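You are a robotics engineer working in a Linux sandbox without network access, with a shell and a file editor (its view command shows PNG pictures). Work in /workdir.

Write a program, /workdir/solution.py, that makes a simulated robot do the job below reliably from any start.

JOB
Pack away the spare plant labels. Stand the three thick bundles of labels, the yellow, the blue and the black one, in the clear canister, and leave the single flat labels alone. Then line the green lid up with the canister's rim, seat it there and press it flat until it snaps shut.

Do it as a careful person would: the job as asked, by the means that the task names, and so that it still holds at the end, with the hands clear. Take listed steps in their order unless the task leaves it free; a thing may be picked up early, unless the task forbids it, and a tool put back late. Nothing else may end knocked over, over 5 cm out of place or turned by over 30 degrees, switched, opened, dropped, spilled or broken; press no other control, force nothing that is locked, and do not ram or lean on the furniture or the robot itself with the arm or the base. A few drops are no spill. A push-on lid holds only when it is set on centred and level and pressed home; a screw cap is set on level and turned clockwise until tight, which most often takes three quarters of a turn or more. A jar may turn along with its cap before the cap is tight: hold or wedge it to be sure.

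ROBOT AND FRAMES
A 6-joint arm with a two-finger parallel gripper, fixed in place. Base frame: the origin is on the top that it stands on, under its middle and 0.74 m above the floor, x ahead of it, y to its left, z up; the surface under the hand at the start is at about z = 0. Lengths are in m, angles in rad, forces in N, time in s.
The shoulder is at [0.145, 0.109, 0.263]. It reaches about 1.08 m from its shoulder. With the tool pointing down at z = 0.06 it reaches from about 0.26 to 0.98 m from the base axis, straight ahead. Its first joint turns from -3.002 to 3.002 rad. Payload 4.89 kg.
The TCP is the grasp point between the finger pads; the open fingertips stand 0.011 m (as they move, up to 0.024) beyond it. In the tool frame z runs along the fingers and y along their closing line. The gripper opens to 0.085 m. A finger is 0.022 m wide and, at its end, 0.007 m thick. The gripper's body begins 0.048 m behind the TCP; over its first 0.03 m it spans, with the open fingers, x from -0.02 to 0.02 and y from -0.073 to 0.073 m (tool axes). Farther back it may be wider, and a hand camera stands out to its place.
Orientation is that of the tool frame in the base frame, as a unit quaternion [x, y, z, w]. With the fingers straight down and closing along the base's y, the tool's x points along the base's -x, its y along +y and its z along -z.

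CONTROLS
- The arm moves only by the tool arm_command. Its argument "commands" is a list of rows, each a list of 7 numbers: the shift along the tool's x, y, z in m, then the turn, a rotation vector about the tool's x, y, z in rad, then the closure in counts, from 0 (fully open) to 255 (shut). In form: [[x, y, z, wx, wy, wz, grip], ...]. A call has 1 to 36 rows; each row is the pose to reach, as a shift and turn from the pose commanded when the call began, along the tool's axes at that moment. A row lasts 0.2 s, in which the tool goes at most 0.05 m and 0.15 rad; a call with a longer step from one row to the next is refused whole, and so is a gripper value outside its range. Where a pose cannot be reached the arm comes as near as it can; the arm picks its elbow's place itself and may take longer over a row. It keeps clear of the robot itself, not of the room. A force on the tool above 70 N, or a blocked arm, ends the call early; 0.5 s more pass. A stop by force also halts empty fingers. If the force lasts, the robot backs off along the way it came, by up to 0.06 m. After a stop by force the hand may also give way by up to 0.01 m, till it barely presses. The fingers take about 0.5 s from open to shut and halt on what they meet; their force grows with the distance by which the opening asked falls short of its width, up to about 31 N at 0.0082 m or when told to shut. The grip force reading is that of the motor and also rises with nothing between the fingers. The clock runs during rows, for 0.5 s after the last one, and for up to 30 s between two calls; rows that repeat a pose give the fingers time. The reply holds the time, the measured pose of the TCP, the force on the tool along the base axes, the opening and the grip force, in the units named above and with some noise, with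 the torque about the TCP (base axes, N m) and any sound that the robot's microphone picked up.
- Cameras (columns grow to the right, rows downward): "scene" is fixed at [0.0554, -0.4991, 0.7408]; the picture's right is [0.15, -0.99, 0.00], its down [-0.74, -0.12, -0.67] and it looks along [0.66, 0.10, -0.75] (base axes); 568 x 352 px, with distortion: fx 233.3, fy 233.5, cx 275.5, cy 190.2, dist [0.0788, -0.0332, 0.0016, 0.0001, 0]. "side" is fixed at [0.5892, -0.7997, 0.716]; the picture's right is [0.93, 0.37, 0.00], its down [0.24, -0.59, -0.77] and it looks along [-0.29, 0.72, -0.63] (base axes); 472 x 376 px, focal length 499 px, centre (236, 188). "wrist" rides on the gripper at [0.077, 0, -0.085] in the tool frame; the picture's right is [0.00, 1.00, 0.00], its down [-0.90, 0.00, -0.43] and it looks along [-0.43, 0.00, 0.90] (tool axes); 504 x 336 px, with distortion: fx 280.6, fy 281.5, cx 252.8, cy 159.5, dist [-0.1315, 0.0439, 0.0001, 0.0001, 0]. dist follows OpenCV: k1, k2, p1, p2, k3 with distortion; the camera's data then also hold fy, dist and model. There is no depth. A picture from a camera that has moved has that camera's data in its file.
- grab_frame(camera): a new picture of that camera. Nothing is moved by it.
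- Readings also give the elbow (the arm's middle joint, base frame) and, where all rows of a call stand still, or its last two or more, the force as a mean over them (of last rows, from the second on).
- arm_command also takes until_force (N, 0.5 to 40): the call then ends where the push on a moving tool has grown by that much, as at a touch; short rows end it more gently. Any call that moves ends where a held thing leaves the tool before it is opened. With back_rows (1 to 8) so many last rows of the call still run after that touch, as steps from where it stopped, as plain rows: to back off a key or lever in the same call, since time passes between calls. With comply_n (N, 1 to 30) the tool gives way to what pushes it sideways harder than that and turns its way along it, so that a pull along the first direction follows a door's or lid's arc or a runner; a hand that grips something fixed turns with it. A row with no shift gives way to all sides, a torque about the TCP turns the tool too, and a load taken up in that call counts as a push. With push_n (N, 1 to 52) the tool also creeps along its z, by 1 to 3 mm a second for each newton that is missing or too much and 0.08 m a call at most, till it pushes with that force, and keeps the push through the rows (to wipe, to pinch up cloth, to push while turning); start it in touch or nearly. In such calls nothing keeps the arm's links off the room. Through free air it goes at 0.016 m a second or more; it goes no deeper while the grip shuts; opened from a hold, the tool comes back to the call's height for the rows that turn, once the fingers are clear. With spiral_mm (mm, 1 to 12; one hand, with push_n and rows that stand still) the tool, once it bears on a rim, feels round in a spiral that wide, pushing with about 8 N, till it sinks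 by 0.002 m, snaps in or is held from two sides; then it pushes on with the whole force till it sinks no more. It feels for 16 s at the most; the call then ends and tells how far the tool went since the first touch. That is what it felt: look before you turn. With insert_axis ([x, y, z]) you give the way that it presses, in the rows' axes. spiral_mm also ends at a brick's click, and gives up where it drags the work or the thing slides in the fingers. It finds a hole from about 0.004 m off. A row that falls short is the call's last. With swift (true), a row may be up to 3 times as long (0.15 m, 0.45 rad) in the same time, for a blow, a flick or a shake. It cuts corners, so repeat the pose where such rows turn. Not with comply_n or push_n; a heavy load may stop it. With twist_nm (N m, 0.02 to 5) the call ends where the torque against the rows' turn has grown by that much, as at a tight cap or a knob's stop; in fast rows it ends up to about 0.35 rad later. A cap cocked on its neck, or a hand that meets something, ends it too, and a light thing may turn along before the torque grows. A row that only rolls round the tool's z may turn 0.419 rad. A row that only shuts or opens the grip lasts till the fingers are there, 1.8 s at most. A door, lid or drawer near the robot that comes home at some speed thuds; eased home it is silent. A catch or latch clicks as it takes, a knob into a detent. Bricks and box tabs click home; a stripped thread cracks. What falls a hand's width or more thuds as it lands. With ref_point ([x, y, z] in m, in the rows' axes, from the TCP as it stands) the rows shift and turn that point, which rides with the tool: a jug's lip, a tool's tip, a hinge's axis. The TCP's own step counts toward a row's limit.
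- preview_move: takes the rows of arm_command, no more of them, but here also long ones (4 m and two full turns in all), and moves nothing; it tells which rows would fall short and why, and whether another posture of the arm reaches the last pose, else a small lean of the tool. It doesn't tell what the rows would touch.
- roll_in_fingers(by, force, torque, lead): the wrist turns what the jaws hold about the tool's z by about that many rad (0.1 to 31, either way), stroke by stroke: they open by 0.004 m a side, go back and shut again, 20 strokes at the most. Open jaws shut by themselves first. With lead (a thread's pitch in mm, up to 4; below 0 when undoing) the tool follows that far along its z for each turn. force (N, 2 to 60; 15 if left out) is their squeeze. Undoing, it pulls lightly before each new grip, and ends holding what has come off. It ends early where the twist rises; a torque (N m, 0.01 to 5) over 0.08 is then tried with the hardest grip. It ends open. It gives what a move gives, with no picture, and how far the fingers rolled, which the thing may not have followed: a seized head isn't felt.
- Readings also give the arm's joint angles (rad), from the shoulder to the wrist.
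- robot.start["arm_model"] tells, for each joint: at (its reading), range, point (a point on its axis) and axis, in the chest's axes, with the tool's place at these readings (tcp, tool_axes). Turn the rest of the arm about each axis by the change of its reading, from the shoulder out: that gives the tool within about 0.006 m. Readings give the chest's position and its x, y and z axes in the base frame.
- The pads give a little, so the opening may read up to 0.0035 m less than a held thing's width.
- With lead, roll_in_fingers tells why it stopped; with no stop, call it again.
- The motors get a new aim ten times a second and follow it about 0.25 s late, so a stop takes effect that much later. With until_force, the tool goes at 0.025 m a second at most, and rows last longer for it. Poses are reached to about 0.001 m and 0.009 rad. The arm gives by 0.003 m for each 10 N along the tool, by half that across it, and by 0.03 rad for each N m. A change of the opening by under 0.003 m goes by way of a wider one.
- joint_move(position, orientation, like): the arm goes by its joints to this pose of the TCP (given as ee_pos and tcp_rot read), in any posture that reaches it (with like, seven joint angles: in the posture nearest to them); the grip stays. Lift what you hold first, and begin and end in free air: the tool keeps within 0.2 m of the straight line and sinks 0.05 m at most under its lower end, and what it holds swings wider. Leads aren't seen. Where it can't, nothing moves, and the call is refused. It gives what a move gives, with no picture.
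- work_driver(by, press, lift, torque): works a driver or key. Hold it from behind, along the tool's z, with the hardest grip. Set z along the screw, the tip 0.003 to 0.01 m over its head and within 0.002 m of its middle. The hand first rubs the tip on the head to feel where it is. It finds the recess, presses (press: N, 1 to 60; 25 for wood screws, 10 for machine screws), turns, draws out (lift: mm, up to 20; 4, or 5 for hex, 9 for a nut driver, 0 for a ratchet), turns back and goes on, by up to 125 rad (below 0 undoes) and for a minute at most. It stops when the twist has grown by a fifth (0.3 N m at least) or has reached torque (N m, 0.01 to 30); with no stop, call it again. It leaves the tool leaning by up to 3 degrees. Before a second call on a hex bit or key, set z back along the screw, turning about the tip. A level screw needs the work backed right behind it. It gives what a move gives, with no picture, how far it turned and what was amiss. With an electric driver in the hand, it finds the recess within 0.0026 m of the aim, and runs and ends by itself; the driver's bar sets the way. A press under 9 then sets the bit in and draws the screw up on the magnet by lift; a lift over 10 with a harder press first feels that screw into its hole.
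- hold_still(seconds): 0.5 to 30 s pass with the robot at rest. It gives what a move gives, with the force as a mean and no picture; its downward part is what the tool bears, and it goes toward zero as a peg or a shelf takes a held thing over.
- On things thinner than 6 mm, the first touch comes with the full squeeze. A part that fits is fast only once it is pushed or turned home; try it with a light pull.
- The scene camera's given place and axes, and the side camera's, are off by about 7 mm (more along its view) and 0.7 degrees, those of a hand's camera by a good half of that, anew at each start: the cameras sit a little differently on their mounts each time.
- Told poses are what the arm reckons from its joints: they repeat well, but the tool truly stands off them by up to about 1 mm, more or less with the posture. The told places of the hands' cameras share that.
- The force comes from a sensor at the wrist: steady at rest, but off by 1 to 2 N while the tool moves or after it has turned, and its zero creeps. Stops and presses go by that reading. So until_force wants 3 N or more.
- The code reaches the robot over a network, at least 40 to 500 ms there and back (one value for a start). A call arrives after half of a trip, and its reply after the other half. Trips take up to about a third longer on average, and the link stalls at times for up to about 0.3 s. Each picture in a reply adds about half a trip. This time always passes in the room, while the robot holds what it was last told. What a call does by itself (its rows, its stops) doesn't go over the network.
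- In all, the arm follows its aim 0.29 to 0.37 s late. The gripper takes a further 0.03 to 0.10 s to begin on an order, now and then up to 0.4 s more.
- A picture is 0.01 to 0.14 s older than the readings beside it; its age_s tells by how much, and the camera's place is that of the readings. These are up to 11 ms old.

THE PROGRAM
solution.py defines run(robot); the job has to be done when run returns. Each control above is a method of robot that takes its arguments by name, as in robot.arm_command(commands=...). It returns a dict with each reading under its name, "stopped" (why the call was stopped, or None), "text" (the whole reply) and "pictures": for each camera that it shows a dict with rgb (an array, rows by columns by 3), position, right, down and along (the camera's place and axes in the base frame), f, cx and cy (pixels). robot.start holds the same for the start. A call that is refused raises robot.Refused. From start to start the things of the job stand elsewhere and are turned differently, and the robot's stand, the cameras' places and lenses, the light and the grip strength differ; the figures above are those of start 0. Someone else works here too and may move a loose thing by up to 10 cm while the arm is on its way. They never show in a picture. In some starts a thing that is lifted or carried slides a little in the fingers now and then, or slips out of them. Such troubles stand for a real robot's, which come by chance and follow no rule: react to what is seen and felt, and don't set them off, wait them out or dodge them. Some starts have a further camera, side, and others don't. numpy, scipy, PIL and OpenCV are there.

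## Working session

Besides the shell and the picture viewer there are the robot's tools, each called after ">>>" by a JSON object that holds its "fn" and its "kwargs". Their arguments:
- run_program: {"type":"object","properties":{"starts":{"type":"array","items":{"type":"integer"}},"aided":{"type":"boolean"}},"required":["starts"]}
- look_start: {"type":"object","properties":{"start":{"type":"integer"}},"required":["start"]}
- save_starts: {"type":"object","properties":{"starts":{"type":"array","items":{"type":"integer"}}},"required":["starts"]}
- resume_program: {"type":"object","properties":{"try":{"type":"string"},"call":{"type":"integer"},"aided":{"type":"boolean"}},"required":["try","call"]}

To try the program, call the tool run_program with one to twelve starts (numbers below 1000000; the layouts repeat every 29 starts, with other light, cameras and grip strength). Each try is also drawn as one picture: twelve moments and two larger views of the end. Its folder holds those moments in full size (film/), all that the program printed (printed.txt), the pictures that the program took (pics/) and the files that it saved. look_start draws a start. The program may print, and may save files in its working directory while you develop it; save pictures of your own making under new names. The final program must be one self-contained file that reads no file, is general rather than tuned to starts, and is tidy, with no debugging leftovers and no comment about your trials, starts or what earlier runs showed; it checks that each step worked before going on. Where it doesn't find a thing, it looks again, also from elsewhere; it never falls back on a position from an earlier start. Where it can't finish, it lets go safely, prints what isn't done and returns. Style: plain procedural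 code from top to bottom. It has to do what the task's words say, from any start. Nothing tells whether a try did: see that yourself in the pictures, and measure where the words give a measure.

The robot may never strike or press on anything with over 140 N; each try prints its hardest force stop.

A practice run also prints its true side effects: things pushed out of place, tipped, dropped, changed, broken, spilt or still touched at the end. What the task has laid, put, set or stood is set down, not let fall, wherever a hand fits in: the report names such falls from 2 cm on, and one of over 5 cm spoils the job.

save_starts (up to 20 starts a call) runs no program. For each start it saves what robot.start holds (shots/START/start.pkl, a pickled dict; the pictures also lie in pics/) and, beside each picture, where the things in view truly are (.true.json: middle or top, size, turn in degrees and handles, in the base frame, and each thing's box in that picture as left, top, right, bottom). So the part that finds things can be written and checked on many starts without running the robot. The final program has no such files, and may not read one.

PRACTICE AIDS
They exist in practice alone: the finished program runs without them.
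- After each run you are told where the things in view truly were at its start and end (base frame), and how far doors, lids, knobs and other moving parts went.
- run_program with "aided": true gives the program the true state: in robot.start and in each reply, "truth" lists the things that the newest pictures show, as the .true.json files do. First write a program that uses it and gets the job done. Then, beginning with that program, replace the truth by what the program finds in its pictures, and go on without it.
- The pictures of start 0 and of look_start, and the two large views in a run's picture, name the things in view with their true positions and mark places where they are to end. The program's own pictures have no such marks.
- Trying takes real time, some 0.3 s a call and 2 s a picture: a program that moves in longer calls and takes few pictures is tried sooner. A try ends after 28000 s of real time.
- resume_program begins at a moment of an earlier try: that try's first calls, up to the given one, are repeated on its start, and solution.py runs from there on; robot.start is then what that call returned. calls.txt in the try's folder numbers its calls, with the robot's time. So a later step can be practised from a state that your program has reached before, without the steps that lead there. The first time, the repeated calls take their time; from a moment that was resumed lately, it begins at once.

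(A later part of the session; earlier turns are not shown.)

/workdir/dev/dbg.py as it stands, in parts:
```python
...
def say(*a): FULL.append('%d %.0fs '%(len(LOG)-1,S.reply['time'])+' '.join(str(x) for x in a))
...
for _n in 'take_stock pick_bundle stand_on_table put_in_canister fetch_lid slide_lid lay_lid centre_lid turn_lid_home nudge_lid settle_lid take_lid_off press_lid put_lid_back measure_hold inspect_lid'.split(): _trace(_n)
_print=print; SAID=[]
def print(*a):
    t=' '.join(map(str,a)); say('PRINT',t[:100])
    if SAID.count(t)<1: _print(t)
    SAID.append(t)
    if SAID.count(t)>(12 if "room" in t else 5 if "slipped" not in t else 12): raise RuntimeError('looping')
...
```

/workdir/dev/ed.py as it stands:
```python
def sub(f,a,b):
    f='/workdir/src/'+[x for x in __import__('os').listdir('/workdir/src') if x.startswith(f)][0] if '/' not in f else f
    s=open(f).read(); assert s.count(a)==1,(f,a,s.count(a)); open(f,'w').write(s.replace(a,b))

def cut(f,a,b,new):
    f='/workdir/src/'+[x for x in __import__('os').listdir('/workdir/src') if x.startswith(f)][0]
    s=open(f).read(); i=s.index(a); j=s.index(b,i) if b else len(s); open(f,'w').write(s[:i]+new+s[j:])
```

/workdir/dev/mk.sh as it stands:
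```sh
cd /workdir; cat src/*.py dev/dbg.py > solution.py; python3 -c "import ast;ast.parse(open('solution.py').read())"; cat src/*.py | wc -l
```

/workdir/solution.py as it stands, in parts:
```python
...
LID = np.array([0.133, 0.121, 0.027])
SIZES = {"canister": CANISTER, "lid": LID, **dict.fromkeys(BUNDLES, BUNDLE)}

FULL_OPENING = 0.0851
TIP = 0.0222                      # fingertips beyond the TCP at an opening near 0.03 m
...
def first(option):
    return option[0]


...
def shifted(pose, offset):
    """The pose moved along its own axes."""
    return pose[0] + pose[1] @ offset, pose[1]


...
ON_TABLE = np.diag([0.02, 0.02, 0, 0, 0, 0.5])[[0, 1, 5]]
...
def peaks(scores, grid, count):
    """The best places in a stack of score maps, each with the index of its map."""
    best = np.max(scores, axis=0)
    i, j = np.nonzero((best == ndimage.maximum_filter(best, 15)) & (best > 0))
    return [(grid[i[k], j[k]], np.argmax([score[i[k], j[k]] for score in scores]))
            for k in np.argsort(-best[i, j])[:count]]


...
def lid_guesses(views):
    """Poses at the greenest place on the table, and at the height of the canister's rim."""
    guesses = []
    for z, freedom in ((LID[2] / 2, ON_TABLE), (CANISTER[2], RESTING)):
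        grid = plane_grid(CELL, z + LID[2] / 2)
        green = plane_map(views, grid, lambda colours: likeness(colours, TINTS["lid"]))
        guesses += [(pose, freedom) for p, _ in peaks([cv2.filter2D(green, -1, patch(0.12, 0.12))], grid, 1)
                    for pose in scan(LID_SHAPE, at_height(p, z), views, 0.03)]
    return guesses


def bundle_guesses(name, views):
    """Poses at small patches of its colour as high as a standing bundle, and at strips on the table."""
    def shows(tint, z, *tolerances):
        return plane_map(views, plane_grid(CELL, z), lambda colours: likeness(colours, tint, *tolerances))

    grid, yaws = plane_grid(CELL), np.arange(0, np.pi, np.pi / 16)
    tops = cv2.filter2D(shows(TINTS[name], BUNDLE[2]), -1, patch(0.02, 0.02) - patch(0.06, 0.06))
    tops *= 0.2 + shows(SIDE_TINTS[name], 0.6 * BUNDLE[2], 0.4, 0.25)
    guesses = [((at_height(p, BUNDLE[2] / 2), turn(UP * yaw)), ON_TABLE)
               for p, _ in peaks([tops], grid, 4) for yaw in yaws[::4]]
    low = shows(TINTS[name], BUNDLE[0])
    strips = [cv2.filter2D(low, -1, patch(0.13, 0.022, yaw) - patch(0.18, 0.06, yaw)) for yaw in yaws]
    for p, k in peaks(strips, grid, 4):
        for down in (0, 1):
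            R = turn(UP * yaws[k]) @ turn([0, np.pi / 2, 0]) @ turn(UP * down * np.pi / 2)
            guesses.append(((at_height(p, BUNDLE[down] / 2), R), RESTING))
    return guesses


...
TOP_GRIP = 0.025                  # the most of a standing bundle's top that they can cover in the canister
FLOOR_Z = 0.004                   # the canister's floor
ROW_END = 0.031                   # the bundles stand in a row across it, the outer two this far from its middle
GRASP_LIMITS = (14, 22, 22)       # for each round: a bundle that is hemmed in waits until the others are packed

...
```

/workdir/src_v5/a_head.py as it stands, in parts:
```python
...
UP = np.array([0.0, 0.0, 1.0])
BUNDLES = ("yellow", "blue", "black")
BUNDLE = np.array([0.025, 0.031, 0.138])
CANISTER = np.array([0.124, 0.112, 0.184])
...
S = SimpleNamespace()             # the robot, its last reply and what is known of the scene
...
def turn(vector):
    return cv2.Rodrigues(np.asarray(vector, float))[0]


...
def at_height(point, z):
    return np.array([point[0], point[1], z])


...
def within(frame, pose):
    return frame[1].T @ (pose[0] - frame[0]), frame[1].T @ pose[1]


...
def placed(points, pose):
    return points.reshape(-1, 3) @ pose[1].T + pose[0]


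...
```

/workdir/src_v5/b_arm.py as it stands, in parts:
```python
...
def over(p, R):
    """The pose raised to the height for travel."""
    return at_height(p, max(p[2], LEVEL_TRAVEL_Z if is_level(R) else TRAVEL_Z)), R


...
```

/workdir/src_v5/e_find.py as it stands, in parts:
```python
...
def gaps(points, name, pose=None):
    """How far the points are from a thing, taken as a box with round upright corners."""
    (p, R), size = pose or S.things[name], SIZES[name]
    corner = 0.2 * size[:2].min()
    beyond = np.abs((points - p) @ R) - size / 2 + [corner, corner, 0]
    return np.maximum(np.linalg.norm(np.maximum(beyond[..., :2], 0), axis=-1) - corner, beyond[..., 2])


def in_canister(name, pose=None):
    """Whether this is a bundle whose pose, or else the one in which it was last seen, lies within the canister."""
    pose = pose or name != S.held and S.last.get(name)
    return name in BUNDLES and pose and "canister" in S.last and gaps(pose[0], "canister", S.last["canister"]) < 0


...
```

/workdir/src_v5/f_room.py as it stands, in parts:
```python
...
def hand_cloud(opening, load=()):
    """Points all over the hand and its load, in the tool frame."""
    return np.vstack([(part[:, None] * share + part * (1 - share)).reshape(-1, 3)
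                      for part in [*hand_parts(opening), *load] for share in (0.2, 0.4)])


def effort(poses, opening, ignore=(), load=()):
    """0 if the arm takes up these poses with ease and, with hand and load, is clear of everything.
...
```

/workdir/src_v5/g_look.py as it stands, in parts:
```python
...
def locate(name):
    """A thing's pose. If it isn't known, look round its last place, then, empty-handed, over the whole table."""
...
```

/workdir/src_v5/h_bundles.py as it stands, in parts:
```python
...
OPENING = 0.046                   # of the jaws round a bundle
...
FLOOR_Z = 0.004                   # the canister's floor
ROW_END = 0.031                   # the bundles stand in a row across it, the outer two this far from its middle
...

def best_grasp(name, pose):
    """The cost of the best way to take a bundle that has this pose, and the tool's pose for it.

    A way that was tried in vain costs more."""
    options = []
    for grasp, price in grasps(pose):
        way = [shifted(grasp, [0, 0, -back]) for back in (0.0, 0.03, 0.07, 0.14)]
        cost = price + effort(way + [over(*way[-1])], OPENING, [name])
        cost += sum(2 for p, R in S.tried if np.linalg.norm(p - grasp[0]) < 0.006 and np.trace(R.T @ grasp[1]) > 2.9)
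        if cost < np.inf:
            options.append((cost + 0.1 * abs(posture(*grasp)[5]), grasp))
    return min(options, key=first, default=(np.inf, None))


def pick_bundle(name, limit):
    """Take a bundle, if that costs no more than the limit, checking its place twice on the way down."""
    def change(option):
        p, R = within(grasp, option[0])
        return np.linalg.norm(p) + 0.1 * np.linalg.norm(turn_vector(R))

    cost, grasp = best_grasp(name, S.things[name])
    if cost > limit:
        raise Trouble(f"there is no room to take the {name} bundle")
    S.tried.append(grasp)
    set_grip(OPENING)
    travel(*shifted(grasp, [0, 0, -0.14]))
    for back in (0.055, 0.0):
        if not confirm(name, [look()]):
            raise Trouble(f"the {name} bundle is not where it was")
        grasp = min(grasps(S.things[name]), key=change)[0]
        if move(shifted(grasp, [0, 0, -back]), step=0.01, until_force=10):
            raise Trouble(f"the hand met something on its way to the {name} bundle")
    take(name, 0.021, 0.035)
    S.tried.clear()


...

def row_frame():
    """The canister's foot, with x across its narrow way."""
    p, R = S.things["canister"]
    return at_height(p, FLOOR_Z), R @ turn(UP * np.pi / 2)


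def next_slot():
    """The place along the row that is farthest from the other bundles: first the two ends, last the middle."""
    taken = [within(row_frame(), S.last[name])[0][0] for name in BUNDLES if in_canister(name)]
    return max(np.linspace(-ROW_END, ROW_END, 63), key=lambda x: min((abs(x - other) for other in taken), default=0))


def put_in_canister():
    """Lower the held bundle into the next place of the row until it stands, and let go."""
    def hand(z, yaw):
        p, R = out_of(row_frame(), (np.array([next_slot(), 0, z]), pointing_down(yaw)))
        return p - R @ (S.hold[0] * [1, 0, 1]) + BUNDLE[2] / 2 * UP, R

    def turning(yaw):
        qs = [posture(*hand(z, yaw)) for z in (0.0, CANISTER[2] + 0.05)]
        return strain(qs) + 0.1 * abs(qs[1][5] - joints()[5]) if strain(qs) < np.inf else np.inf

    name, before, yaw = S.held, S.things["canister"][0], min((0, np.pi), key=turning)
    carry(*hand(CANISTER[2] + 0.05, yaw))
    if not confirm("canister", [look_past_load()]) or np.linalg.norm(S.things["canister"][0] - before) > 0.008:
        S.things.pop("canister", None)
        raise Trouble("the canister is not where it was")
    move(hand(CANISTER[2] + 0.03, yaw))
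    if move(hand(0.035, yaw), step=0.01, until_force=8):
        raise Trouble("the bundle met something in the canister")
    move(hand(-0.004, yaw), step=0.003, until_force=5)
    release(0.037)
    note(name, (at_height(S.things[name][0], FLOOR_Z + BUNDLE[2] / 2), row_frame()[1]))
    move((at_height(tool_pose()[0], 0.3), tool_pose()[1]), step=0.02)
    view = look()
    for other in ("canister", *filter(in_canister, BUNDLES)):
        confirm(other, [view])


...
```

>>> {"fn": "run_program", "kwargs": {"starts": [1041,1042,1043,1044,1045,1046,1047,1048,1049,1050]}}

```text
start 1041: the program ran to its end; ended at 461 s after 251 calls; force stops 0; side effects: none; picture: runs/095_start1041/film.png
truly, at the start (base frame, m): bundle of plant labels middle [0.653, -0.159, 0.069], turned -45.0 degrees; label canister middle [0.289, -0.469, 0.092], turned 99.0 degrees; bundle of plant labels middle [0.359, -0.322, 0.069], turned 54.0 degrees; bundle of plant labels middle [0.409, -0.119, 0.069], turned -179.0 degrees; plant mister trigger middle [0.894, -0.278, 0.18], turned to -0.0 degrees (shut 0.0, open 20.0); wooden dibber middle [0.56, -0.373, 0.007], turned -141.0 degrees; plant mister middle [0.866, -0.265, 0.112], turned 155.0 degrees; sponge middle [0.739, -0.371, 0.016]; plant label middle [0.454, -0.194, 0.001], turned 138.0 degrees; plant label middle [0.433, -0.22, 0.001], turned 133.0 degrees; plant label middle [0.413, -0.246, 0.001], turned 140.0 degrees
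truly, at the end (base frame, m): bundle of plant labels middle [0.321, -0.465, 0.073], turned -169.0 degrees; label canister middle [0.289, -0.47, 0.092], turned 100.0 degrees; bundle of plant labels middle [0.289, -0.47, 0.073], turned 10.0 degrees; bundle of plant labels middle [0.258, -0.474, 0.073], turned -169.0 degrees; canister lid middle [0.289, -0.47, 0.179], turned 100.0 degrees; seed packet middle [0.129, -0.395, 0.001], turned -49.0 degrees; soil block middle [0.115, -0.618, 0.026], turned 131.0 degrees; soil block middle [0.154, -0.663, 0.026], turned 130.0 degrees; garden marker middle [0.487, -0.567, 0.009], turned 131.0 degrees; soil block middle [0.189, -0.703, 0.026], turned 132.0 degrees; plant label middle [0.392, -0.272, 0.001], turned 133.0 degrees; marker cap middle [0.528, -0.532, 0.01], turned 131.0 degrees; soil block middle [0.078, -0.649, 0.026], turned 131.0 degrees
truly, parts that move: plant mister trigger turns from 0 (shut) to 20 (open) degrees: -0 at the start, -0 to -0 on the way, -0 at the end
Done: the three bundles stand in the canister, and its lid has snapped shut.

start 1042: the program ran to its end; ended at 452 s after 241 calls; force stops 0; side effects: none; picture: runs/095_start1042/film.png
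truly, at the start (base frame, m): bundle of plant labels middle [0.626, -0.305, 0.069], turned 46.0 degrees; label canister middle [0.363, -0.514, 0.092], turned 98.0 degrees; bundle of plant labels middle [0.218, -0.471, 0.069], turned 54.0 degrees; bundle of plant labels middle [0.526, -0.25, 0.069], turned -46.0 degrees; plant mister trigger middle [0.859, -0.313, 0.18], turned to -0.0 degrees (shut 0.0, open 20.0)
truly, at the end (base frame, m): bundle of plant labels middle [0.394, -0.511, 0.073], turned 7.0 degrees; label canister middle [0.363, -0.515, 0.092], turned 97.0 degrees; bundle of plant labels middle [0.364, -0.515, 0.073], turned 9.0 degrees; bundle of plant labels middle [0.332, -0.519, 0.073], turned 7.0 degrees; canister lid middle [0.363, -0.515, 0.18], turned -82.0 degrees; garden marker middle [0.452, -0.602, 0.009], turned 131.0 degrees; marker cap middle [0.493, -0.567, 0.01], turned 131.0 degrees; wooden dibber middle [0.525, -0.408, 0.007], turned -141.0 degrees; plant label middle [0.357, -0.308, 0.001], turned 133.0 degrees; seed packet middle [0.405, -0.75, 0.02], turned 140.0 degrees; plant label middle [0.378, -0.281, 0.001], turned 140.0 degrees
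truly, parts that move: plant mister trigger turns from 0 (shut) to 20 (open) degrees: -0 at the start, -0 to -0 on the way, -0 at the end
Done: the three bundles stand in the canister, and its lid has snapped shut.

start 1043: the program ran to its end; ended at 536 s after 295 calls; force stops 0; side effects: none; picture: runs/095_start1043/film.png
truly, at the start (base frame, m): bundle of plant labels middle [0.705, -0.272, 0.069], turned 14.0 degrees; label canister middle [0.267, -0.475, 0.092], turned 19.0 degrees; bundle of plant labels middle [0.274, -0.293, 0.069], turned 111.0 degrees; bundle of plant labels middle [0.359, -0.028, 0.069], turned 16.0 degrees; canister lid middle [0.594, -0.042, 0.014], turned 135.0 degrees; plant label middle [0.454, -0.194, 0.001], turned 138.0 degrees; plant mister trigger middle [0.894, -0.278, 0.18], turned to -0.0 degrees (shut 0.0, open 20.0)
truly, at the end (base frame, m): bundle of plant labels middle [0.278, -0.504, 0.073], turned -70.0 degrees; label canister middle [0.267, -0.475, 0.092], turned 19.0 degrees; bundle of plant labels middle [0.267, -0.475, 0.073], turned 110.0 degrees; bundle of plant labels middle [0.258, -0.447, 0.073], turned -70.0 degrees; canister lid middle [0.267, -0.475, 0.18], turned -161.0 degrees; soil block middle [0.115, -0.618, 0.026], turned 131.0 degrees; seed packet middle [0.129, -0.395, 0.001], turned -49.0 degrees; soil block middle [0.154, -0.663, 0.026], turned 130.0 degrees; soil block middle [0.189, -0.703, 0.026], turned 132.0 degrees; soil block middle [0.078, -0.649, 0.026], turned 131.0 degrees; garden marker middle [0.487, -0.567, 0.009], turned 131.0 degrees; soil block middle [0.117, -0.694, 0.026], turned 132.0 degrees; soil block middle [0.225, -0.744, 0.026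], turned 131.0 degrees; plant label middle [0.392, -0.272, 0.001], turned 133.0 degrees
truly, parts that move: plant mister trigger turns from 0 (shut) to 20 (open) degrees: -0 at the start, -0 to -0 on the way, -0 at the end; soil blocker plunger slides from 0 (shut) to 53 (open) mm: -0 at the start, -0 to -0 on the way, -0 at the end
the yellow bundle slipped out
Done: the three bundles stand in the canister, and its lid has snapped shut.

start 1044: the program ran to its end; ended at 413 s after 239 calls; force stops 0; side effects: none; picture: runs/095_start1044/film.png
truly, at the start (base frame, m): bundle of plant labels middle [0.588, -0.18, 0.069], turned -57.0 degrees; label canister middle [0.363, -0.44, 0.092], turned 174.0 degrees; bundle of plant labels middle [0.224, -0.248, 0.069], turned 169.0 degrees; bundle of plant labels middle [0.479, -0.091, 0.069], turned 156.0 degrees; seed packet middle [0.129, -0.395, 0.001], turned -49.0 degrees
truly, at the end (base frame, m): bundle of plant labels middle [0.366, -0.41, 0.073], turned -95.0 degrees; label canister middle [0.364, -0.44, 0.092], turned 175.0 degrees; bundle of plant labels middle [0.363, -0.441, 0.073], turned -95.0 degrees; bundle of plant labels middle [0.361, -0.471, 0.073], turned 84.0 degrees; canister lid middle [0.364, -0.441, 0.18], turned 174.0 degrees; garden marker middle [0.487, -0.567, 0.009], turned 131.0 degrees; marker cap middle [0.528, -0.532, 0.01], turned 131.0 degrees; plant label middle [0.392, -0.272, 0.001], turned 133.0 degrees; plant label middle [0.413, -0.246, 0.001], turned 140.0 degrees; wooden dibber middle [0.56, -0.373, 0.007], turned -141.0 degrees; plant label middle [0.433, -0.22, 0.001], turned 133.0 degrees; seed packet middle [0.129, -0.395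, 0.001], turned -49.0 degrees
truly, parts that move: soil blocker plunger slides from 0 (shut) to 53 (open) mm: -0 at the start, -0 to -0 on the way, -0 at the end; seed packet flap turns from 0 (shut) to 180 (open) degrees: 0 at the start, 0 to 0 on the way, 0 at the end
Done: the three bundles stand in the canister, and its lid has snapped shut.

start 1045: the program ran to its end; ended at 452 s after 262 calls; force stops 0; side effects: none; picture: runs/095_start1045/film.png
truly, at the start (base frame, m): bundle of plant labels middle [0.452, 0.051, 0.069], turned 21.0 degrees; label canister middle [0.529, -0.262, 0.092], turned -1.0 degrees; bundle of plant labels middle [0.301, -0.177, 0.069], turned 88.0 degrees; bundle of plant labels middle [0.385, -0.126, 0.069], turned -156.0 degrees; plant label middle [0.47, -0.115, 0.001], turned 178.0 degrees; plant label middle [0.466, -0.082, 0.001], turned -175.0 degrees
truly, at the end (base frame, m): bundle of plant labels middle [0.529, -0.291, 0.073], turned -91.0 degrees; label canister middle [0.529, -0.262, 0.092], turned -1.0 degrees; bundle of plant labels middle [0.529, -0.258, 0.073], turned 89.0 degrees; bundle of plant labels middle [0.529, -0.232, 0.073], turned -91.0 degrees; canister lid middle [0.529, -0.262, 0.179], turned 179.0 degrees; plant label middle [0.47, -0.115, 0.001], turned 178.0 degrees; plant label middle [0.466, -0.082, 0.001], turned -175.0 degrees; garden marker middle [0.745, -0.257, 0.009], turned 176.0 degrees; seed packet middle [0.371, -0.388, 0.001], turned -4.0 degrees; marker cap middle [0.749, -0.203, 0.01], turned 176.0 degrees; plant label middle [0.462, -0.049, 0.001], turned 178.0 degrees; wooden dibber middle [0.66, -0.067, 0.007], turned -96.0 degrees
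truly, parts that move: soil blocker plunger slides from 0 (shut) to 53 (open) mm: -0 at the start, -0 to -0 on the way, -0 at the end; plant mister trigger turns from 0 (shut) to 20 (open) degrees: -0 at the start, -0 to -0 on the way, -0 at the end
Done: the three bundles stand in the canister, and its lid has snapped shut.

start 1046: the program ran to its end; ended at 510 s after 281 calls; force stops 0; side effects: none; picture: runs/095_start1046/film.png
truly, at the start (base frame, m): bundle of plant labels middle [0.745, -0.167, 0.069], turned 47.0 degrees; label canister middle [0.327, -0.54, 0.092], turned -19.0 degrees; bundle of plant labels middle [0.15, -0.304, 0.069], turned -167.0 degrees; bundle of plant labels middle [0.325, -0.202, 0.069], turned -175.0 degrees
truly, at the end (base frame, m): bundle of plant labels middle [0.339, -0.51, 0.073], turned 72.0 degrees; label canister middle [0.327, -0.54, 0.092], turned -19.0 degrees; bundle of plant labels middle [0.26, -0.692, 0.069], turned -90.0 degrees; bundle of plant labels middle [0.327, -0.555, 0.073], turned -109.0 degrees; soil block middle [0.189, -0.78, 0.026], turned 131.0 degrees; soil block middle [0.154, -0.739, 0.026], turned 132.0 degrees; soil block middle [0.119, -0.698, 0.026], turned 130.0 degrees; soil block middle [0.152, -0.81, 0.026], turned 132.0 degrees; soil block middle [0.117, -0.77, 0.026], turned 131.0 degrees; soil block middle [0.082, -0.729, 0.026], turned 132.0 degrees; soil block middle [0.079, -0.653, 0.026], turned 131.0 degrees; seed packet middle [0.346, -0.793, 0.003], turned 79.0 degrees; seed packet middle [0.405, -0.75, 0.02], turned 140.0 degrees; soil block middle [0.116, -0.842, 0.026], turned 130.0 degrees; seed packet middle [0.389, -0.799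, 0.005], turned 141.0 degrees; soil block middle [0.08, -0.801, 0.026], turned 131.0 degrees
truly, parts that move: plant mister trigger turns from 0 (shut) to 20 (open) degrees: -0 at the start, -0 to -0 on the way, -0 at the end; soil blocker plunger slides from 0 (shut) to 53 (open) mm: -0 at the start, -0 to -0 on the way, -0 at the end
the blue bundle slipped out
the blue bundle slipped out
the bundle met something in the canister
the bundle met something in the canister
the bundle met something in the canister
the bundle met something in the canister
the bundle met something in the canister
the bundle met something in the canister
the bundle met something in the canister
the bundle met something in the canister
the bundle met something in the canister
the bundle met something in the canister
the bundle met something in the canister
the bundle met something in the canister
Not done: the black bundle does not stand in the canister.
Not done: the lid is not snapped shut.

start 1047: the program ran to its end; ended at 494 s after 248 calls; force stops 0; side effects: none; picture: runs/095_start1047/film.png
truly, at the start (base frame, m): bundle of plant labels middle [0.644, -0.342, 0.069], turned -36.0 degrees; label canister middle [0.408, -0.472, 0.092], turned -46.0 degrees; bundle of plant labels middle [0.274, -0.338, 0.069], turned 59.0 degrees; bundle of plant labels middle [0.537, -0.24, 0.069], turned 16.0 degrees; canister lid middle [0.594, -0.042, 0.014], turned 135.0 degrees; plant label middle [0.454, -0.194, 0.001], turned 138.0 degrees; plant label middle [0.433, -0.22, 0.001], turned 133.0 degrees; plant label middle [0.413, -0.246, 0.001], turned 140.0 degrees; plant label middle [0.392, -0.272, 0.001], turned 133.0 degrees
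truly, at the end (base frame, m): bundle of plant labels middle [0.431, -0.45, 0.073], turned -136.0 degrees; label canister middle [0.408, -0.472, 0.092], turned -46.0 degrees; bundle of plant labels middle [0.408, -0.472, 0.073], turned 44.0 degrees; bundle of plant labels middle [0.387, -0.493, 0.073], turned 44.0 degrees; canister lid middle [0.409, -0.472, 0.18], turned 134.0 degrees; garden marker middle [0.487, -0.567, 0.009], turned 131.0 degrees; marker cap middle [0.528, -0.532, 0.01], turned 131.0 degrees; wooden dibber middle [0.56, -0.373, 0.007], turned -141.0 degrees; plant label middle [0.392, -0.272, 0.001], turned 133.0 degrees; plant label middle [0.413, -0.246, 0.001], turned 140.0 degrees; seed packet middle [0.441, -0.715, 0.02], turned 140.0 degrees
truly, parts that move: plant mister trigger turns from 0 (shut) to 20 (open) degrees: -0 at the start, -0 to -0 on the way, -0 at the end
Done: the three bundles stand in the canister, and its lid has snapped shut.

start 1048: the program ran to its end; ended at 602 s after 318 calls; force stops 0; side effects: none; picture: runs/095_start1048/film.png
truly, at the start (base frame, m): bundle of plant labels middle [0.61, 0.147, 0.069], turned -65.0 degrees; label canister middle [0.506, -0.122, 0.092], turned 167.0 degrees; bundle of plant labels middle [0.303, -0.222, 0.069], turned -160.0 degrees; bundle of plant labels middle [0.451, 0.223, 0.069], turned -172.0 degrees; plant label middle [0.47, 0.035, 0.001], turned 178.0 degrees; plant label middle [0.466, 0.068, 0.001], turned -175.0 degrees; wooden dibber middle [0.66, 0.083, 0.007], turned -96.0 degrees
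truly, at the end (base frame, m): bundle of plant labels middle [0.512, -0.092, 0.073], turned -102.0 degrees; label canister middle [0.507, -0.123, 0.092], turned 168.0 degrees; bundle of plant labels middle [0.508, -0.124, 0.073], turned -102.0 degrees; bundle of plant labels middle [0.5, -0.153, 0.073], turned 77.0 degrees; canister lid middle [0.507, -0.123, 0.179], turned 168.0 degrees; plant label middle [0.47, 0.035, 0.001], turned 178.0 degrees; seed packet middle [0.371, -0.238, 0.001], turned -4.0 degrees; plant label middle [0.466, 0.068, 0.001], turned -175.0 degrees; garden marker middle [0.745, -0.107, 0.009], turned 176.0 degrees; plant label middle [0.464, 0.1, 0.001], turned 179.0 degrees; marker cap middle [0.749, -0.053, 0.01], turned 176.0 degrees
truly, parts that move: soil blocker plunger slides from 0 (shut) to 53 (open) mm: -0 at the start, -0 to -0 on the way, -0 at the end; plant mister trigger turns from 0 (shut) to 20 (open) degrees: -0 at the start, -0 to -0 on the way, -0 at the end
the blue bundle slipped out
the blue bundle slipped out
Done: the three bundles stand in the canister, and its lid has snapped shut.

start 1049: the program ran to its end; ended at 451 s after 246 calls; force stops 0; side effects: none; picture: runs/095_start1049/film.png
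truly, at the start (base frame, m): bundle of plant labels middle [0.461, -0.301, 0.069], turned 139.0 degrees; label canister middle [0.378, -0.433, 0.092], turned -133.0 degrees; bundle of plant labels middle [0.246, -0.277, 0.069], turned -157.0 degrees; bundle of plant labels middle [0.515, -0.142, 0.069], turned 33.0 degrees
truly, at the end (base frame, m): bundle of plant labels middle [0.4, -0.455, 0.073], turned 137.0 degrees; label canister middle [0.378, -0.434, 0.092], turned -133.0 degrees; bundle of plant labels middle [0.38, -0.435, 0.073], turned 138.0 degrees; bundle of plant labels middle [0.357, -0.415, 0.073], turned -43.0 degrees; canister lid middle [0.377, -0.433, 0.18], turned -132.0 degrees; garden marker middle [0.487, -0.567, 0.009], turned 131.0 degrees; marker cap middle [0.528, -0.532, 0.01], turned 131.0 degrees; plant label middle [0.392, -0.272, 0.001], turned 133.0 degrees; plant label middle [0.413, -0.246, 0.001], turned 140.0 degrees; wooden dibber middle [0.56, -0.373, 0.007], turned -141.0 degrees; plant label middle [0.433, -0.22, 0.001], turned 133.0 degrees
truly, parts that move: plant mister trigger turns from 0 (shut) to 20 (open) degrees: -0 at the start, -0 to -0 on the way, -0 at the end
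Done: the three bundles stand in the canister, and its lid has snapped shut.

start 1050: the program ran to its end; ended at 503 s after 290 calls; force stops 0; side effects: none; picture: runs/095_start1050/film.png
truly, at the start (base frame, m): bundle of plant labels middle [0.664, 0.02, 0.069], turned 60.0 degrees; label canister middle [0.643, -0.403, 0.092], turned 96.0 degrees; bundle of plant labels middle [0.505, -0.194, 0.069], turned 22.0 degrees; bundle of plant labels middle [0.297, -0.255, 0.013], turned 170.0 degrees; soil blocker plunger middle [0.14, -0.574, 0.107], slid to -0.0 (shut 0.0, open 0.053); soil blocker middle [0.14, -0.575, 0.087], turned -92.0 degrees
truly, at the end (base frame, m): bundle of plant labels middle [0.676, -0.403, 0.073], turned 6.0 degrees; label canister middle [0.643, -0.405, 0.092], turned 96.0 degrees; bundle of plant labels middle [0.644, -0.406, 0.073], turned 6.0 degrees; bundle of plant labels middle [0.613, -0.411, 0.073], turned -174.0 degrees; canister lid middle [0.643, -0.405, 0.18], turned -84.0 degrees; soil block middle [0.631, -0.564, 0.026], turned 177.0 degrees; soil block middle [0.578, -0.56, 0.026], turned 175.0 degrees; soil block middle [0.685, -0.567, 0.026], turned 176.0 degrees; soil block middle [0.518, -0.556, 0.026], turned 176.0 degrees; garden marker middle [0.745, -0.257, 0.009], turned 176.0 degrees; seed packet middle [0.817, -0.394, 0.02], turned -175.0 degrees; soil block middle [0.628, -0.612, 0.026], turned 176.0 degrees; soil block middle [0.681, -0.615, 0.026], turned 177.0 degrees; soil block middle [0.574, -0.608, 0.026], turned 177.0 degrees; seed packet middle [0.806, -0.466, 0.003], turned 124.0 degrees; seed packet middle [0.84, -0.44, 0.005], turned -174.0 degrees
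truly, parts that move: soil blocker plunger slides from 0 (shut) to 53 (open) mm: -0 at the start, -0 to -0 on the way, -0 at the end; plant mister trigger turns from 0 (shut) to 20 (open) degrees: -0 at the start, -0 to -0 on the way, -0 at the end
the blue bundle is not where it was
Done: the three bundles stand in the canister, and its lid has snapped shut.
```

View /workdir/runs/095_start1046/film.png

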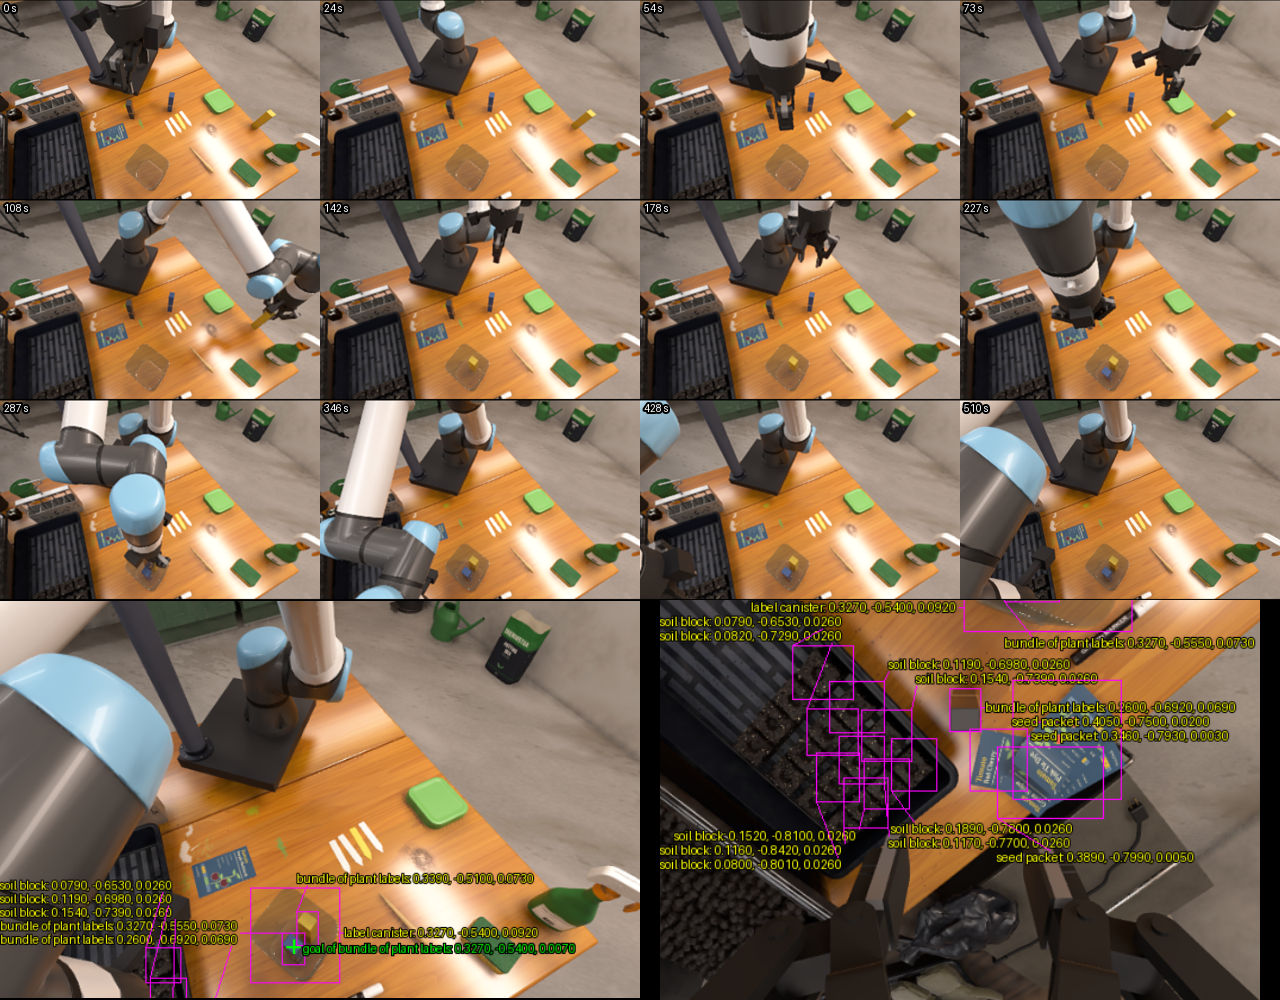

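```bash
cd /workdir && ls runs/095_start1046 runs/095_start1046/pics | head -20; wc -l runs/095_start1046/calls.txt; sed -n 85,175p runs/095_start1046/calls.txt | cut -c1-170
```

```text
runs/095_start1046:
calls.txt
film
film.png
pics
printed.txt
solution.py

runs/095_start1046/pics:
000_scene.json
000_scene.png
000_side.json
000_side.png
000_wrist.json
000_wrist.png
003_wrist.json
003_wrist.png
007_wrist.json
007_wrist.png
010_wrist.json
281 runs/095_start1046/calls.txt
85 143.5 s arm_command
86 144.5 s arm_command
87 144.6 s grab_frame
88 149.0 s arm_command
89 149.9 s arm_command
90 150.0 s grab_frame
91 153.2 s arm_command
92 154.9 s arm_command
93 157.8 s arm_command
94 158.9 s arm_command
95 161.5 s joint_move
96 164.0 s joint_move
97 164.9 s arm_command
98 165.0 s grab_frame
99 167.2 s joint_move
100 169.3 s joint_move
101 170.3 s arm_command
102 170.3 s grab_frame
103 172.6 s joint_move
104 174.7 s joint_move
105 175.6 s arm_command
106 175.7 s grab_frame
107 178.1 s arm_command
108 180.7 s joint_move
109 182.7 s arm_command
110 183.6 s arm_command
111 183.7 s grab_frame
112 188.1 s arm_command
113 189.0 s arm_command
114 189.1 s grab_frame
115 192.3 s arm_command
116 194.0 s arm_command
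117 201.2 s arm_command
118 202.1 s arm_command
119 202.2 s grab_frame
120 203.4 s arm_command
121 209.9 s arm_command
122 211.5 s arm_command
123 213.6 s arm_command
124 216.2 s joint_move
125 218.7 s joint_move
126 221.3 s joint_move
127 222.2 s arm_command
128 222.3 s grab_frame
129 224.5 s joint_move
130 226.6 s joint_move
131 227.6 s arm_command
132 227.7 s grab_frame
133 229.8 s joint_move
134 231.8 s joint_move
135 232.8 s arm_command
136 232.9 s grab_frame
137 235.5 s arm_command
138 238.4 s joint_move
139 241.3 s joint_move
140 243.3 s arm_command
141 244.2 s arm_command
142 244.3 s grab_frame
143 248.7 s arm_command
144 249.6 s arm_command
145 249.7 s grab_frame
146 252.9 s arm_command
147 254.8 s arm_command
148 261.0 s arm_command
149 261.9 s arm_command
150 262.0 s grab_frame
151 263.2 s arm_command
152 267.4 s arm_command
153 269.3 s arm_command
154 271.3 s arm_command
155 272.2 s arm_command
156 272.3 s grab_frame
157 273.5 s arm_command
158 277.5 s arm_command
159 279.2 s arm_command
160 281.1 s arm_command
161 282.1 s arm_command
162 282.1 s grab_frame
163 283.3 s arm_command
164 287.3 s arm_command
165 289.0 s arm_command
166 290.9 s arm_command
167 291.9 s arm_command
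168 292.0 s grab_frame
169 293.1 s arm_command
170 297.1 s arm_command
171 298.8 s arm_command
172 307.4 s arm_command
173 310.0 s arm_command
174 311.8 s arm_command
175 313.5 s arm_command
```

```bash
cd /workdir && python3 - <<'EOF'
exec(open('dev/ed.py').read())
sub('h_','''def best_grasp(name, pose):''','''def wall_effort(grasp):
    """0 if the part of the hand that reaches into the canister is clear of its walls."""
    hand = placed(hand_cloud(OPENING), grasp)
    inside = hand[hand[:, 2] < CANISTER[2] - 0.002] * [1, 1, 0] + CANISTER[2] / 2 * UP
    return 1000 * (gaps(inside, "canister", S.last["canister"]) + 0.005).max(initial=0)


def best_grasp(name, pose):''')
sub('h_','''        cost = price + effort(way + [over(*way[-1])], OPENING, [name])
''','''        way.append(over(*way[-1]))
        if in_canister(name, pose):
            cost = price + effort(way, OPENING, [name, "canister"]) + wall_effort(grasp)
        else:
            cost = price + effort(way, OPENING, [name])
''')
sub('h_','''    cost, grasp = best_grasp(name, S.things[name])
    if cost > limit''','''    cost, grasp = best_grasp(name, locate(name))
    if cost > limit''')
cut('h_','def row_frame():','def put_in_canister():','''def row_frame():
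    """The canister's foot, with x across its narrow way."""
    p, R = S.last["canister"]
    return at_height(p, FLOOR_Z), R @ turn(UP * np.pi / 2)


def gap_in_row(name, x):
    """How far a bundle at this place along the row would stay from the named one."""
    p, R = within(row_frame(), S.last[name])
    return abs(x - p[0]) - (np.abs(R[0]) @ BUNDLE + BUNDLE[0]) / 2


def room_in_row(x):
    return min((gap_in_row(name, x) for name in BUNDLES if in_canister(name)), default=ROW_END)


def next_slot():
    """The place along the row that is farthest from the other bundles: first the two ends, last the middle."""
    return max(np.linspace(-ROW_END, ROW_END, 63), key=room_in_row)


def in_the_way():
    """The bundle that stands so far from its end of the row that no further one fits in, or None."""
    if room_in_row(next_slot()) > 0.002:
        return None
    return min(filter(in_canister, BUNDLES), key=lambda name: gap_in_row(name, 0))


''')
sub('h_','''        pick_bundle(name, limit)
''','''        pick_bundle(in_the_way() or name, limit)
''')
sub('dev/dbg.py','''_print=print; SAID''','''_itw=in_the_way
def in_the_way():
    r=_itw(); say('  room %.1f'%(1000*room_in_row(next_slot())),r,[(n,round(1000*within(row_frame(),S.last[n])[0][0])) for n in BUNDLES if in_canister(n)]); return r
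_bg=best_grasp
def best_grasp(name,pose):
    r=_bg(name,pose)
    if in_canister(name,pose) and r[1]: say('  grasp in can %.1f wall %.1f z %.3f'%(r[0],wall_effort(r[1]),r[1][0][2]),np.round(within(row_frame(),r[1])[1][:,1],2))
    return r
_print=print; SAID''')
EOF
sh dev/mk.sh
```

```text
1518
```

>>> {"fn": "resume_program", "kwargs": {"try": "095_start1046", "call": 136, "aided": true}}

```text
start 1046: the program ran to its end; ended at 778 s after 334 calls; force stops 0; side effects: none; picture: runs/096_start1046/film.png
truly, at the start (base frame, m): bundle of plant labels middle [0.745, -0.167, 0.069], turned 47.0 degrees; label canister middle [0.327, -0.54, 0.092], turned -19.0 degrees; bundle of plant labels middle [0.15, -0.304, 0.069], turned -167.0 degrees; bundle of plant labels middle [0.325, -0.202, 0.069], turned -175.0 degrees
truly, at the end (base frame, m): bundle of plant labels middle [0.341, -0.514, 0.073], turned 75.0 degrees; label canister middle [0.332, -0.545, 0.092], turned -16.0 degrees; bundle of plant labels middle [0.334, -0.542, 0.073], turned -106.0 degrees; bundle of plant labels middle [0.321, -0.57, 0.073], turned -107.0 degrees; canister lid middle [0.332, -0.545, 0.179], turned 164.0 degrees; garden marker middle [0.452, -0.602, 0.009], turned 131.0 degrees; marker cap middle [0.493, -0.567, 0.01], turned 131.0 degrees; seed packet middle [0.405, -0.75, 0.02], turned 140.0 degrees; soil block middle [0.119, -0.698, 0.026], turned 130.0 degrees; soil block middle [0.154, -0.739, 0.026], turned 132.0 degrees; wooden dibber middle [0.525, -0.408, 0.007], turned -141.0 degrees; plant label middle [0.357, -0.308, 0.001], turned 133.0 degrees; soil block middle [0.079, -0.653, 0.026], turned 131.0 degrees; soil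 block middle [0.189, -0.78, 0.026], turned 131.0 degrees
truly, parts that move: plant mister trigger turns from 0 (shut) to 20 (open) degrees: -0 at the start, -0 to -0 on the way, -0 at the end; soil blocker plunger slides from 0 (shut) to 53 (open) mm: -0 at the start, -0 to -0 on the way, -0 at the end
the hand met something on its way to the blue bundle
the black bundle slipped out
Done: the three bundles stand in the canister, and its lid has snapped shut.
```

```bash
cd /workdir && grep -vE "PRINT" runs/096_start1046/trace.txt | cut -c1-130 | head -64
```

```text
-1 233s take_stock
13 277s   search canister 14 True 0.68/0.32 [ 0.329 -0.538  0.092] e[2 2 0] y0.2 t0/0
13 277s   search lid 14 True 0.82/0.09 [ 0.56  -0.077  0.014] 
16 308s   confirm lid 0.80 e[ 0  1 -1] y0.4 t0/0 
16 308s   confirm canister 0.66 e[1 1 0] y0.3 t0/0 
16 308s   search yellow 17 False 0.60/0.22  
16 308s   search blue 17 True 0.68/0.45 [ 0.328 -0.554  0.069] e[ 1  0 -4] y1.5 t0/0
16 308s   search black 17 True 0.78/0.00 [ 0.151 -0.303  0.069] e[1 1 0] y-0.2 t0/0
30 372s   confirm lid 0.82  
30 372s   confirm canister 0.67 e[1 1 0] y0.2 t0/0 
30 372s   search yellow 14 True 0.71/0.27 [ 0.34  -0.509  0.069] e[ 1  1 -4] y0.4 t0/0
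30 372s   confirm black 0.77 e[1 1 0] y-0.4 t0/0 
30 372s   room -2.2 blue [('yellow', -32), ('blue', 14)]
30 372s pick_bundle blue 14
30 372s   grasp in can 9.2 wall 9.1 z 0.135 [-0.02  1.    0.  ]
31 380s   confirm blue 0.69 e[ 0 -1 -4] y0.8 t0/0 
32 386s   confirm blue 0.62 e[ 0 -2 -4] y0.2 t0/0 
32 389s   TROUBLE the hand met something on its way to the blue bundle
32 393s   room -1.2 blue [('yellow', -32), ('blue', 17)]
32 393s pick_bundle blue 14
32 393s   grasp in can 8.5 wall 8.2 z 0.135 [ 0. -1.  0.]
33 403s   confirm blue 0.76 e[ 1  3 -4] y-0.2 t0/0 
34 409s   confirm blue 0.57 e[ 1  3 -4] y-0.2 t0/0 
34 412s   TROUBLE the hand met something on its way to the blue bundle
34 416s   room -3.2 blue [('yellow', -32), ('blue', 13)]
34 416s pick_bundle blue 14
34 416s   grasp in can 13.8 wall 12.2 z 0.146 [-0.05  1.    0.  ]
35 426s   confirm blue 0.75 e[ 0 -1 -4] y0.1 t0/0 
36 431s   confirm blue 0.61 e[ 0 -2 -4] y-0.6 t0/0 
36 436s put_in_canister
37 441s   confirm canister 0.69 e[1 0 0] y-0.5 t0/0 
38 459s   confirm canister 0.51 e[0 0 0] y-0.6 t0/0 
38 459s   confirm yellow 0.61 e[ 1  0 -4] y0.3 t0/0 
38 459s   confirm blue 0.84 e[1 1 0] y0.2 t0/0 
38 459s   room 3.7 None [('yellow', -32), ('blue', 27)]
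38 459s pick_bundle black 14
39 467s   confirm black 0.84 e[1 0 0] y0.3 t0/0 
40 473s   confirm black 0.87 e[1 0 0] y0.4 t0/0 
40 478s put_in_canister
40 482s   TROUBLE the black bundle slipped out
43 495s   confirm canister 0.67 e[2 1 0] y0.6 t0/0 
43 495s   search black 3 True 0.82/0.36 [ 0.16  -0.331  0.069] e[1 1 0] y-1.2 t0/0
43 495s   room 3.7 None [('yellow', -32), ('blue', 27)]
43 495s pick_bundle black 14
44 508s   confirm black 0.80 e[1 1 0] y0.1 t0/0 
45 513s   confirm black 0.84 e[1 0 0] y0.3 t0/0 
45 518s put_in_canister
46 524s   confirm canister 0.60 e[1 0 0] y-0.0 t0/0 
47 542s   confirm canister 0.57 e[0 0 0] y-0.6 t0/0 
47 542s   confirm yellow 0.65 e[ 1  0 -4] y0.2 t0/0 
47 542s   confirm blue 0.89 e[1 2 0] y-0.0 t0/0 
47 542s   confirm black 0.79 e[2 1 0] y0.4 t0/0 
47 542s fetch_lid
47 542s slide_lid
48 558s   confirm lid 0.86 e[ 0  0 -1] y0.1 t0/0 
49 578s   confirm lid 0.82 e[ 0  0 -1] y-0.3 t0/0 
49 578s fetch_lid
50 598s lay_lid
52 613s measure_hold
52 613s   hold [-67.   0.  33.] e[ 1 -4  2] y-2.5 t0/1
52 622s inspect_lid
55 644s   confirm lid 0.76 e[ 1  1 -1] y-0.5 t1/0 
55 644s   on rim [  9.4  -7.8 -17.4] -30.0 t1.1 true [ 10  -8 -18] -32 t0 | lid 0.76 e[ 1  1 -1] y-0.5 t1/0 | can e[1 1 0] y1.5 t0
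55 644s centre_lid
```

```bash
cd /workdir && python3 - <<'EOF'
exec(open('dev/ed.py').read())
sub('h_','''FLOOR_Z = 0.004                   # the canister's floor
ROW_END = 0.031                   # the bundles stand in a row across it, the outer two this far from its middle
''','''ROW_END = 0.031                   # the bundles stand in a row across it, the outer two this far from its middle
''')
sub('a_','''SIZES = {"canister": CANISTER, "lid": LID, **dict.fromkeys(BUNDLES, BUNDLE)}
''','''SIZES = {"canister": CANISTER, "lid": LID, **dict.fromkeys(BUNDLES, BUNDLE)}
FLOOR_Z = 0.004                   # the canister's floor
''')
sub('e_','''    guesses = [((at_height(p, BUNDLE[2] / 2), turn(UP * yaw)), ON_TABLE)
               for p, _ in peaks([tops], grid, 4) for yaw in yaws[::4]]
''','''    guesses = []
    for (p, _), yaw in product(peaks([tops], grid, 4), yaws[::4]):
        pose = at_height(p, BUNDLE[2] / 2), turn(UP * yaw)
        guesses.append((shifted(pose, FLOOR_Z * UP) if in_canister(name, pose) else pose, ON_TABLE))
''')
EOF
cat > dev/x6.py <<'EOF'
_pic=put_in_canister; N6=[]
def put_in_canister():
    global row_frame,next_slot
    case=int(abs(S.things['canister'][0][0])*1000+abs(S.robot.start['ee_pos'][0])*0)%1 if 0 else CASE()
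    which,x,y,yaw=case
    if len(N6)==which and S.held==BUNDLES[which]:
        rf,ns=row_frame,next_slot; p,R=rf()
        row_frame=lambda:(p+R@np.array([x,y,0.018]),R@turn(UP*yaw)); next_slot=lambda:0.0
        say('FAKE place',case)
        try: _pic()
        finally: row_frame,next_slot=rf,ns
    else: _pic()
    N6.append(1)
CASES=[(0,0.012,0.006,0.3),(1,0.008,-0.005,0.75),(1,0.012,0.0,1.5),(0,-0.016,0.012,-0.2),(1,0.015,0.01,-0.4)]
def CASE():
    return CASES[int(round(S.first['canister'][0][0]*100))%len(CASES)]
EOF
sh dev/mk.sh; cat dev/x6.py >> solution.py; python3 -c "
for s,x in ((1041,.289),(1042,.363),(1043,.267),(1045,.529),(1047,.408),(1048,.506),(1049,.378),(1050,.643),(15,.45),(17,.42),(16,.306),(107,.324)): print(s,round(x*100)%5,end='; ')"
```

```text
1520
1041 4; 1042 1; 1043 2; 1045 3; 1047 1; 1048 1; 1049 3; 1050 4; 15 0; 17 2; 16 1; 107 2; 
```

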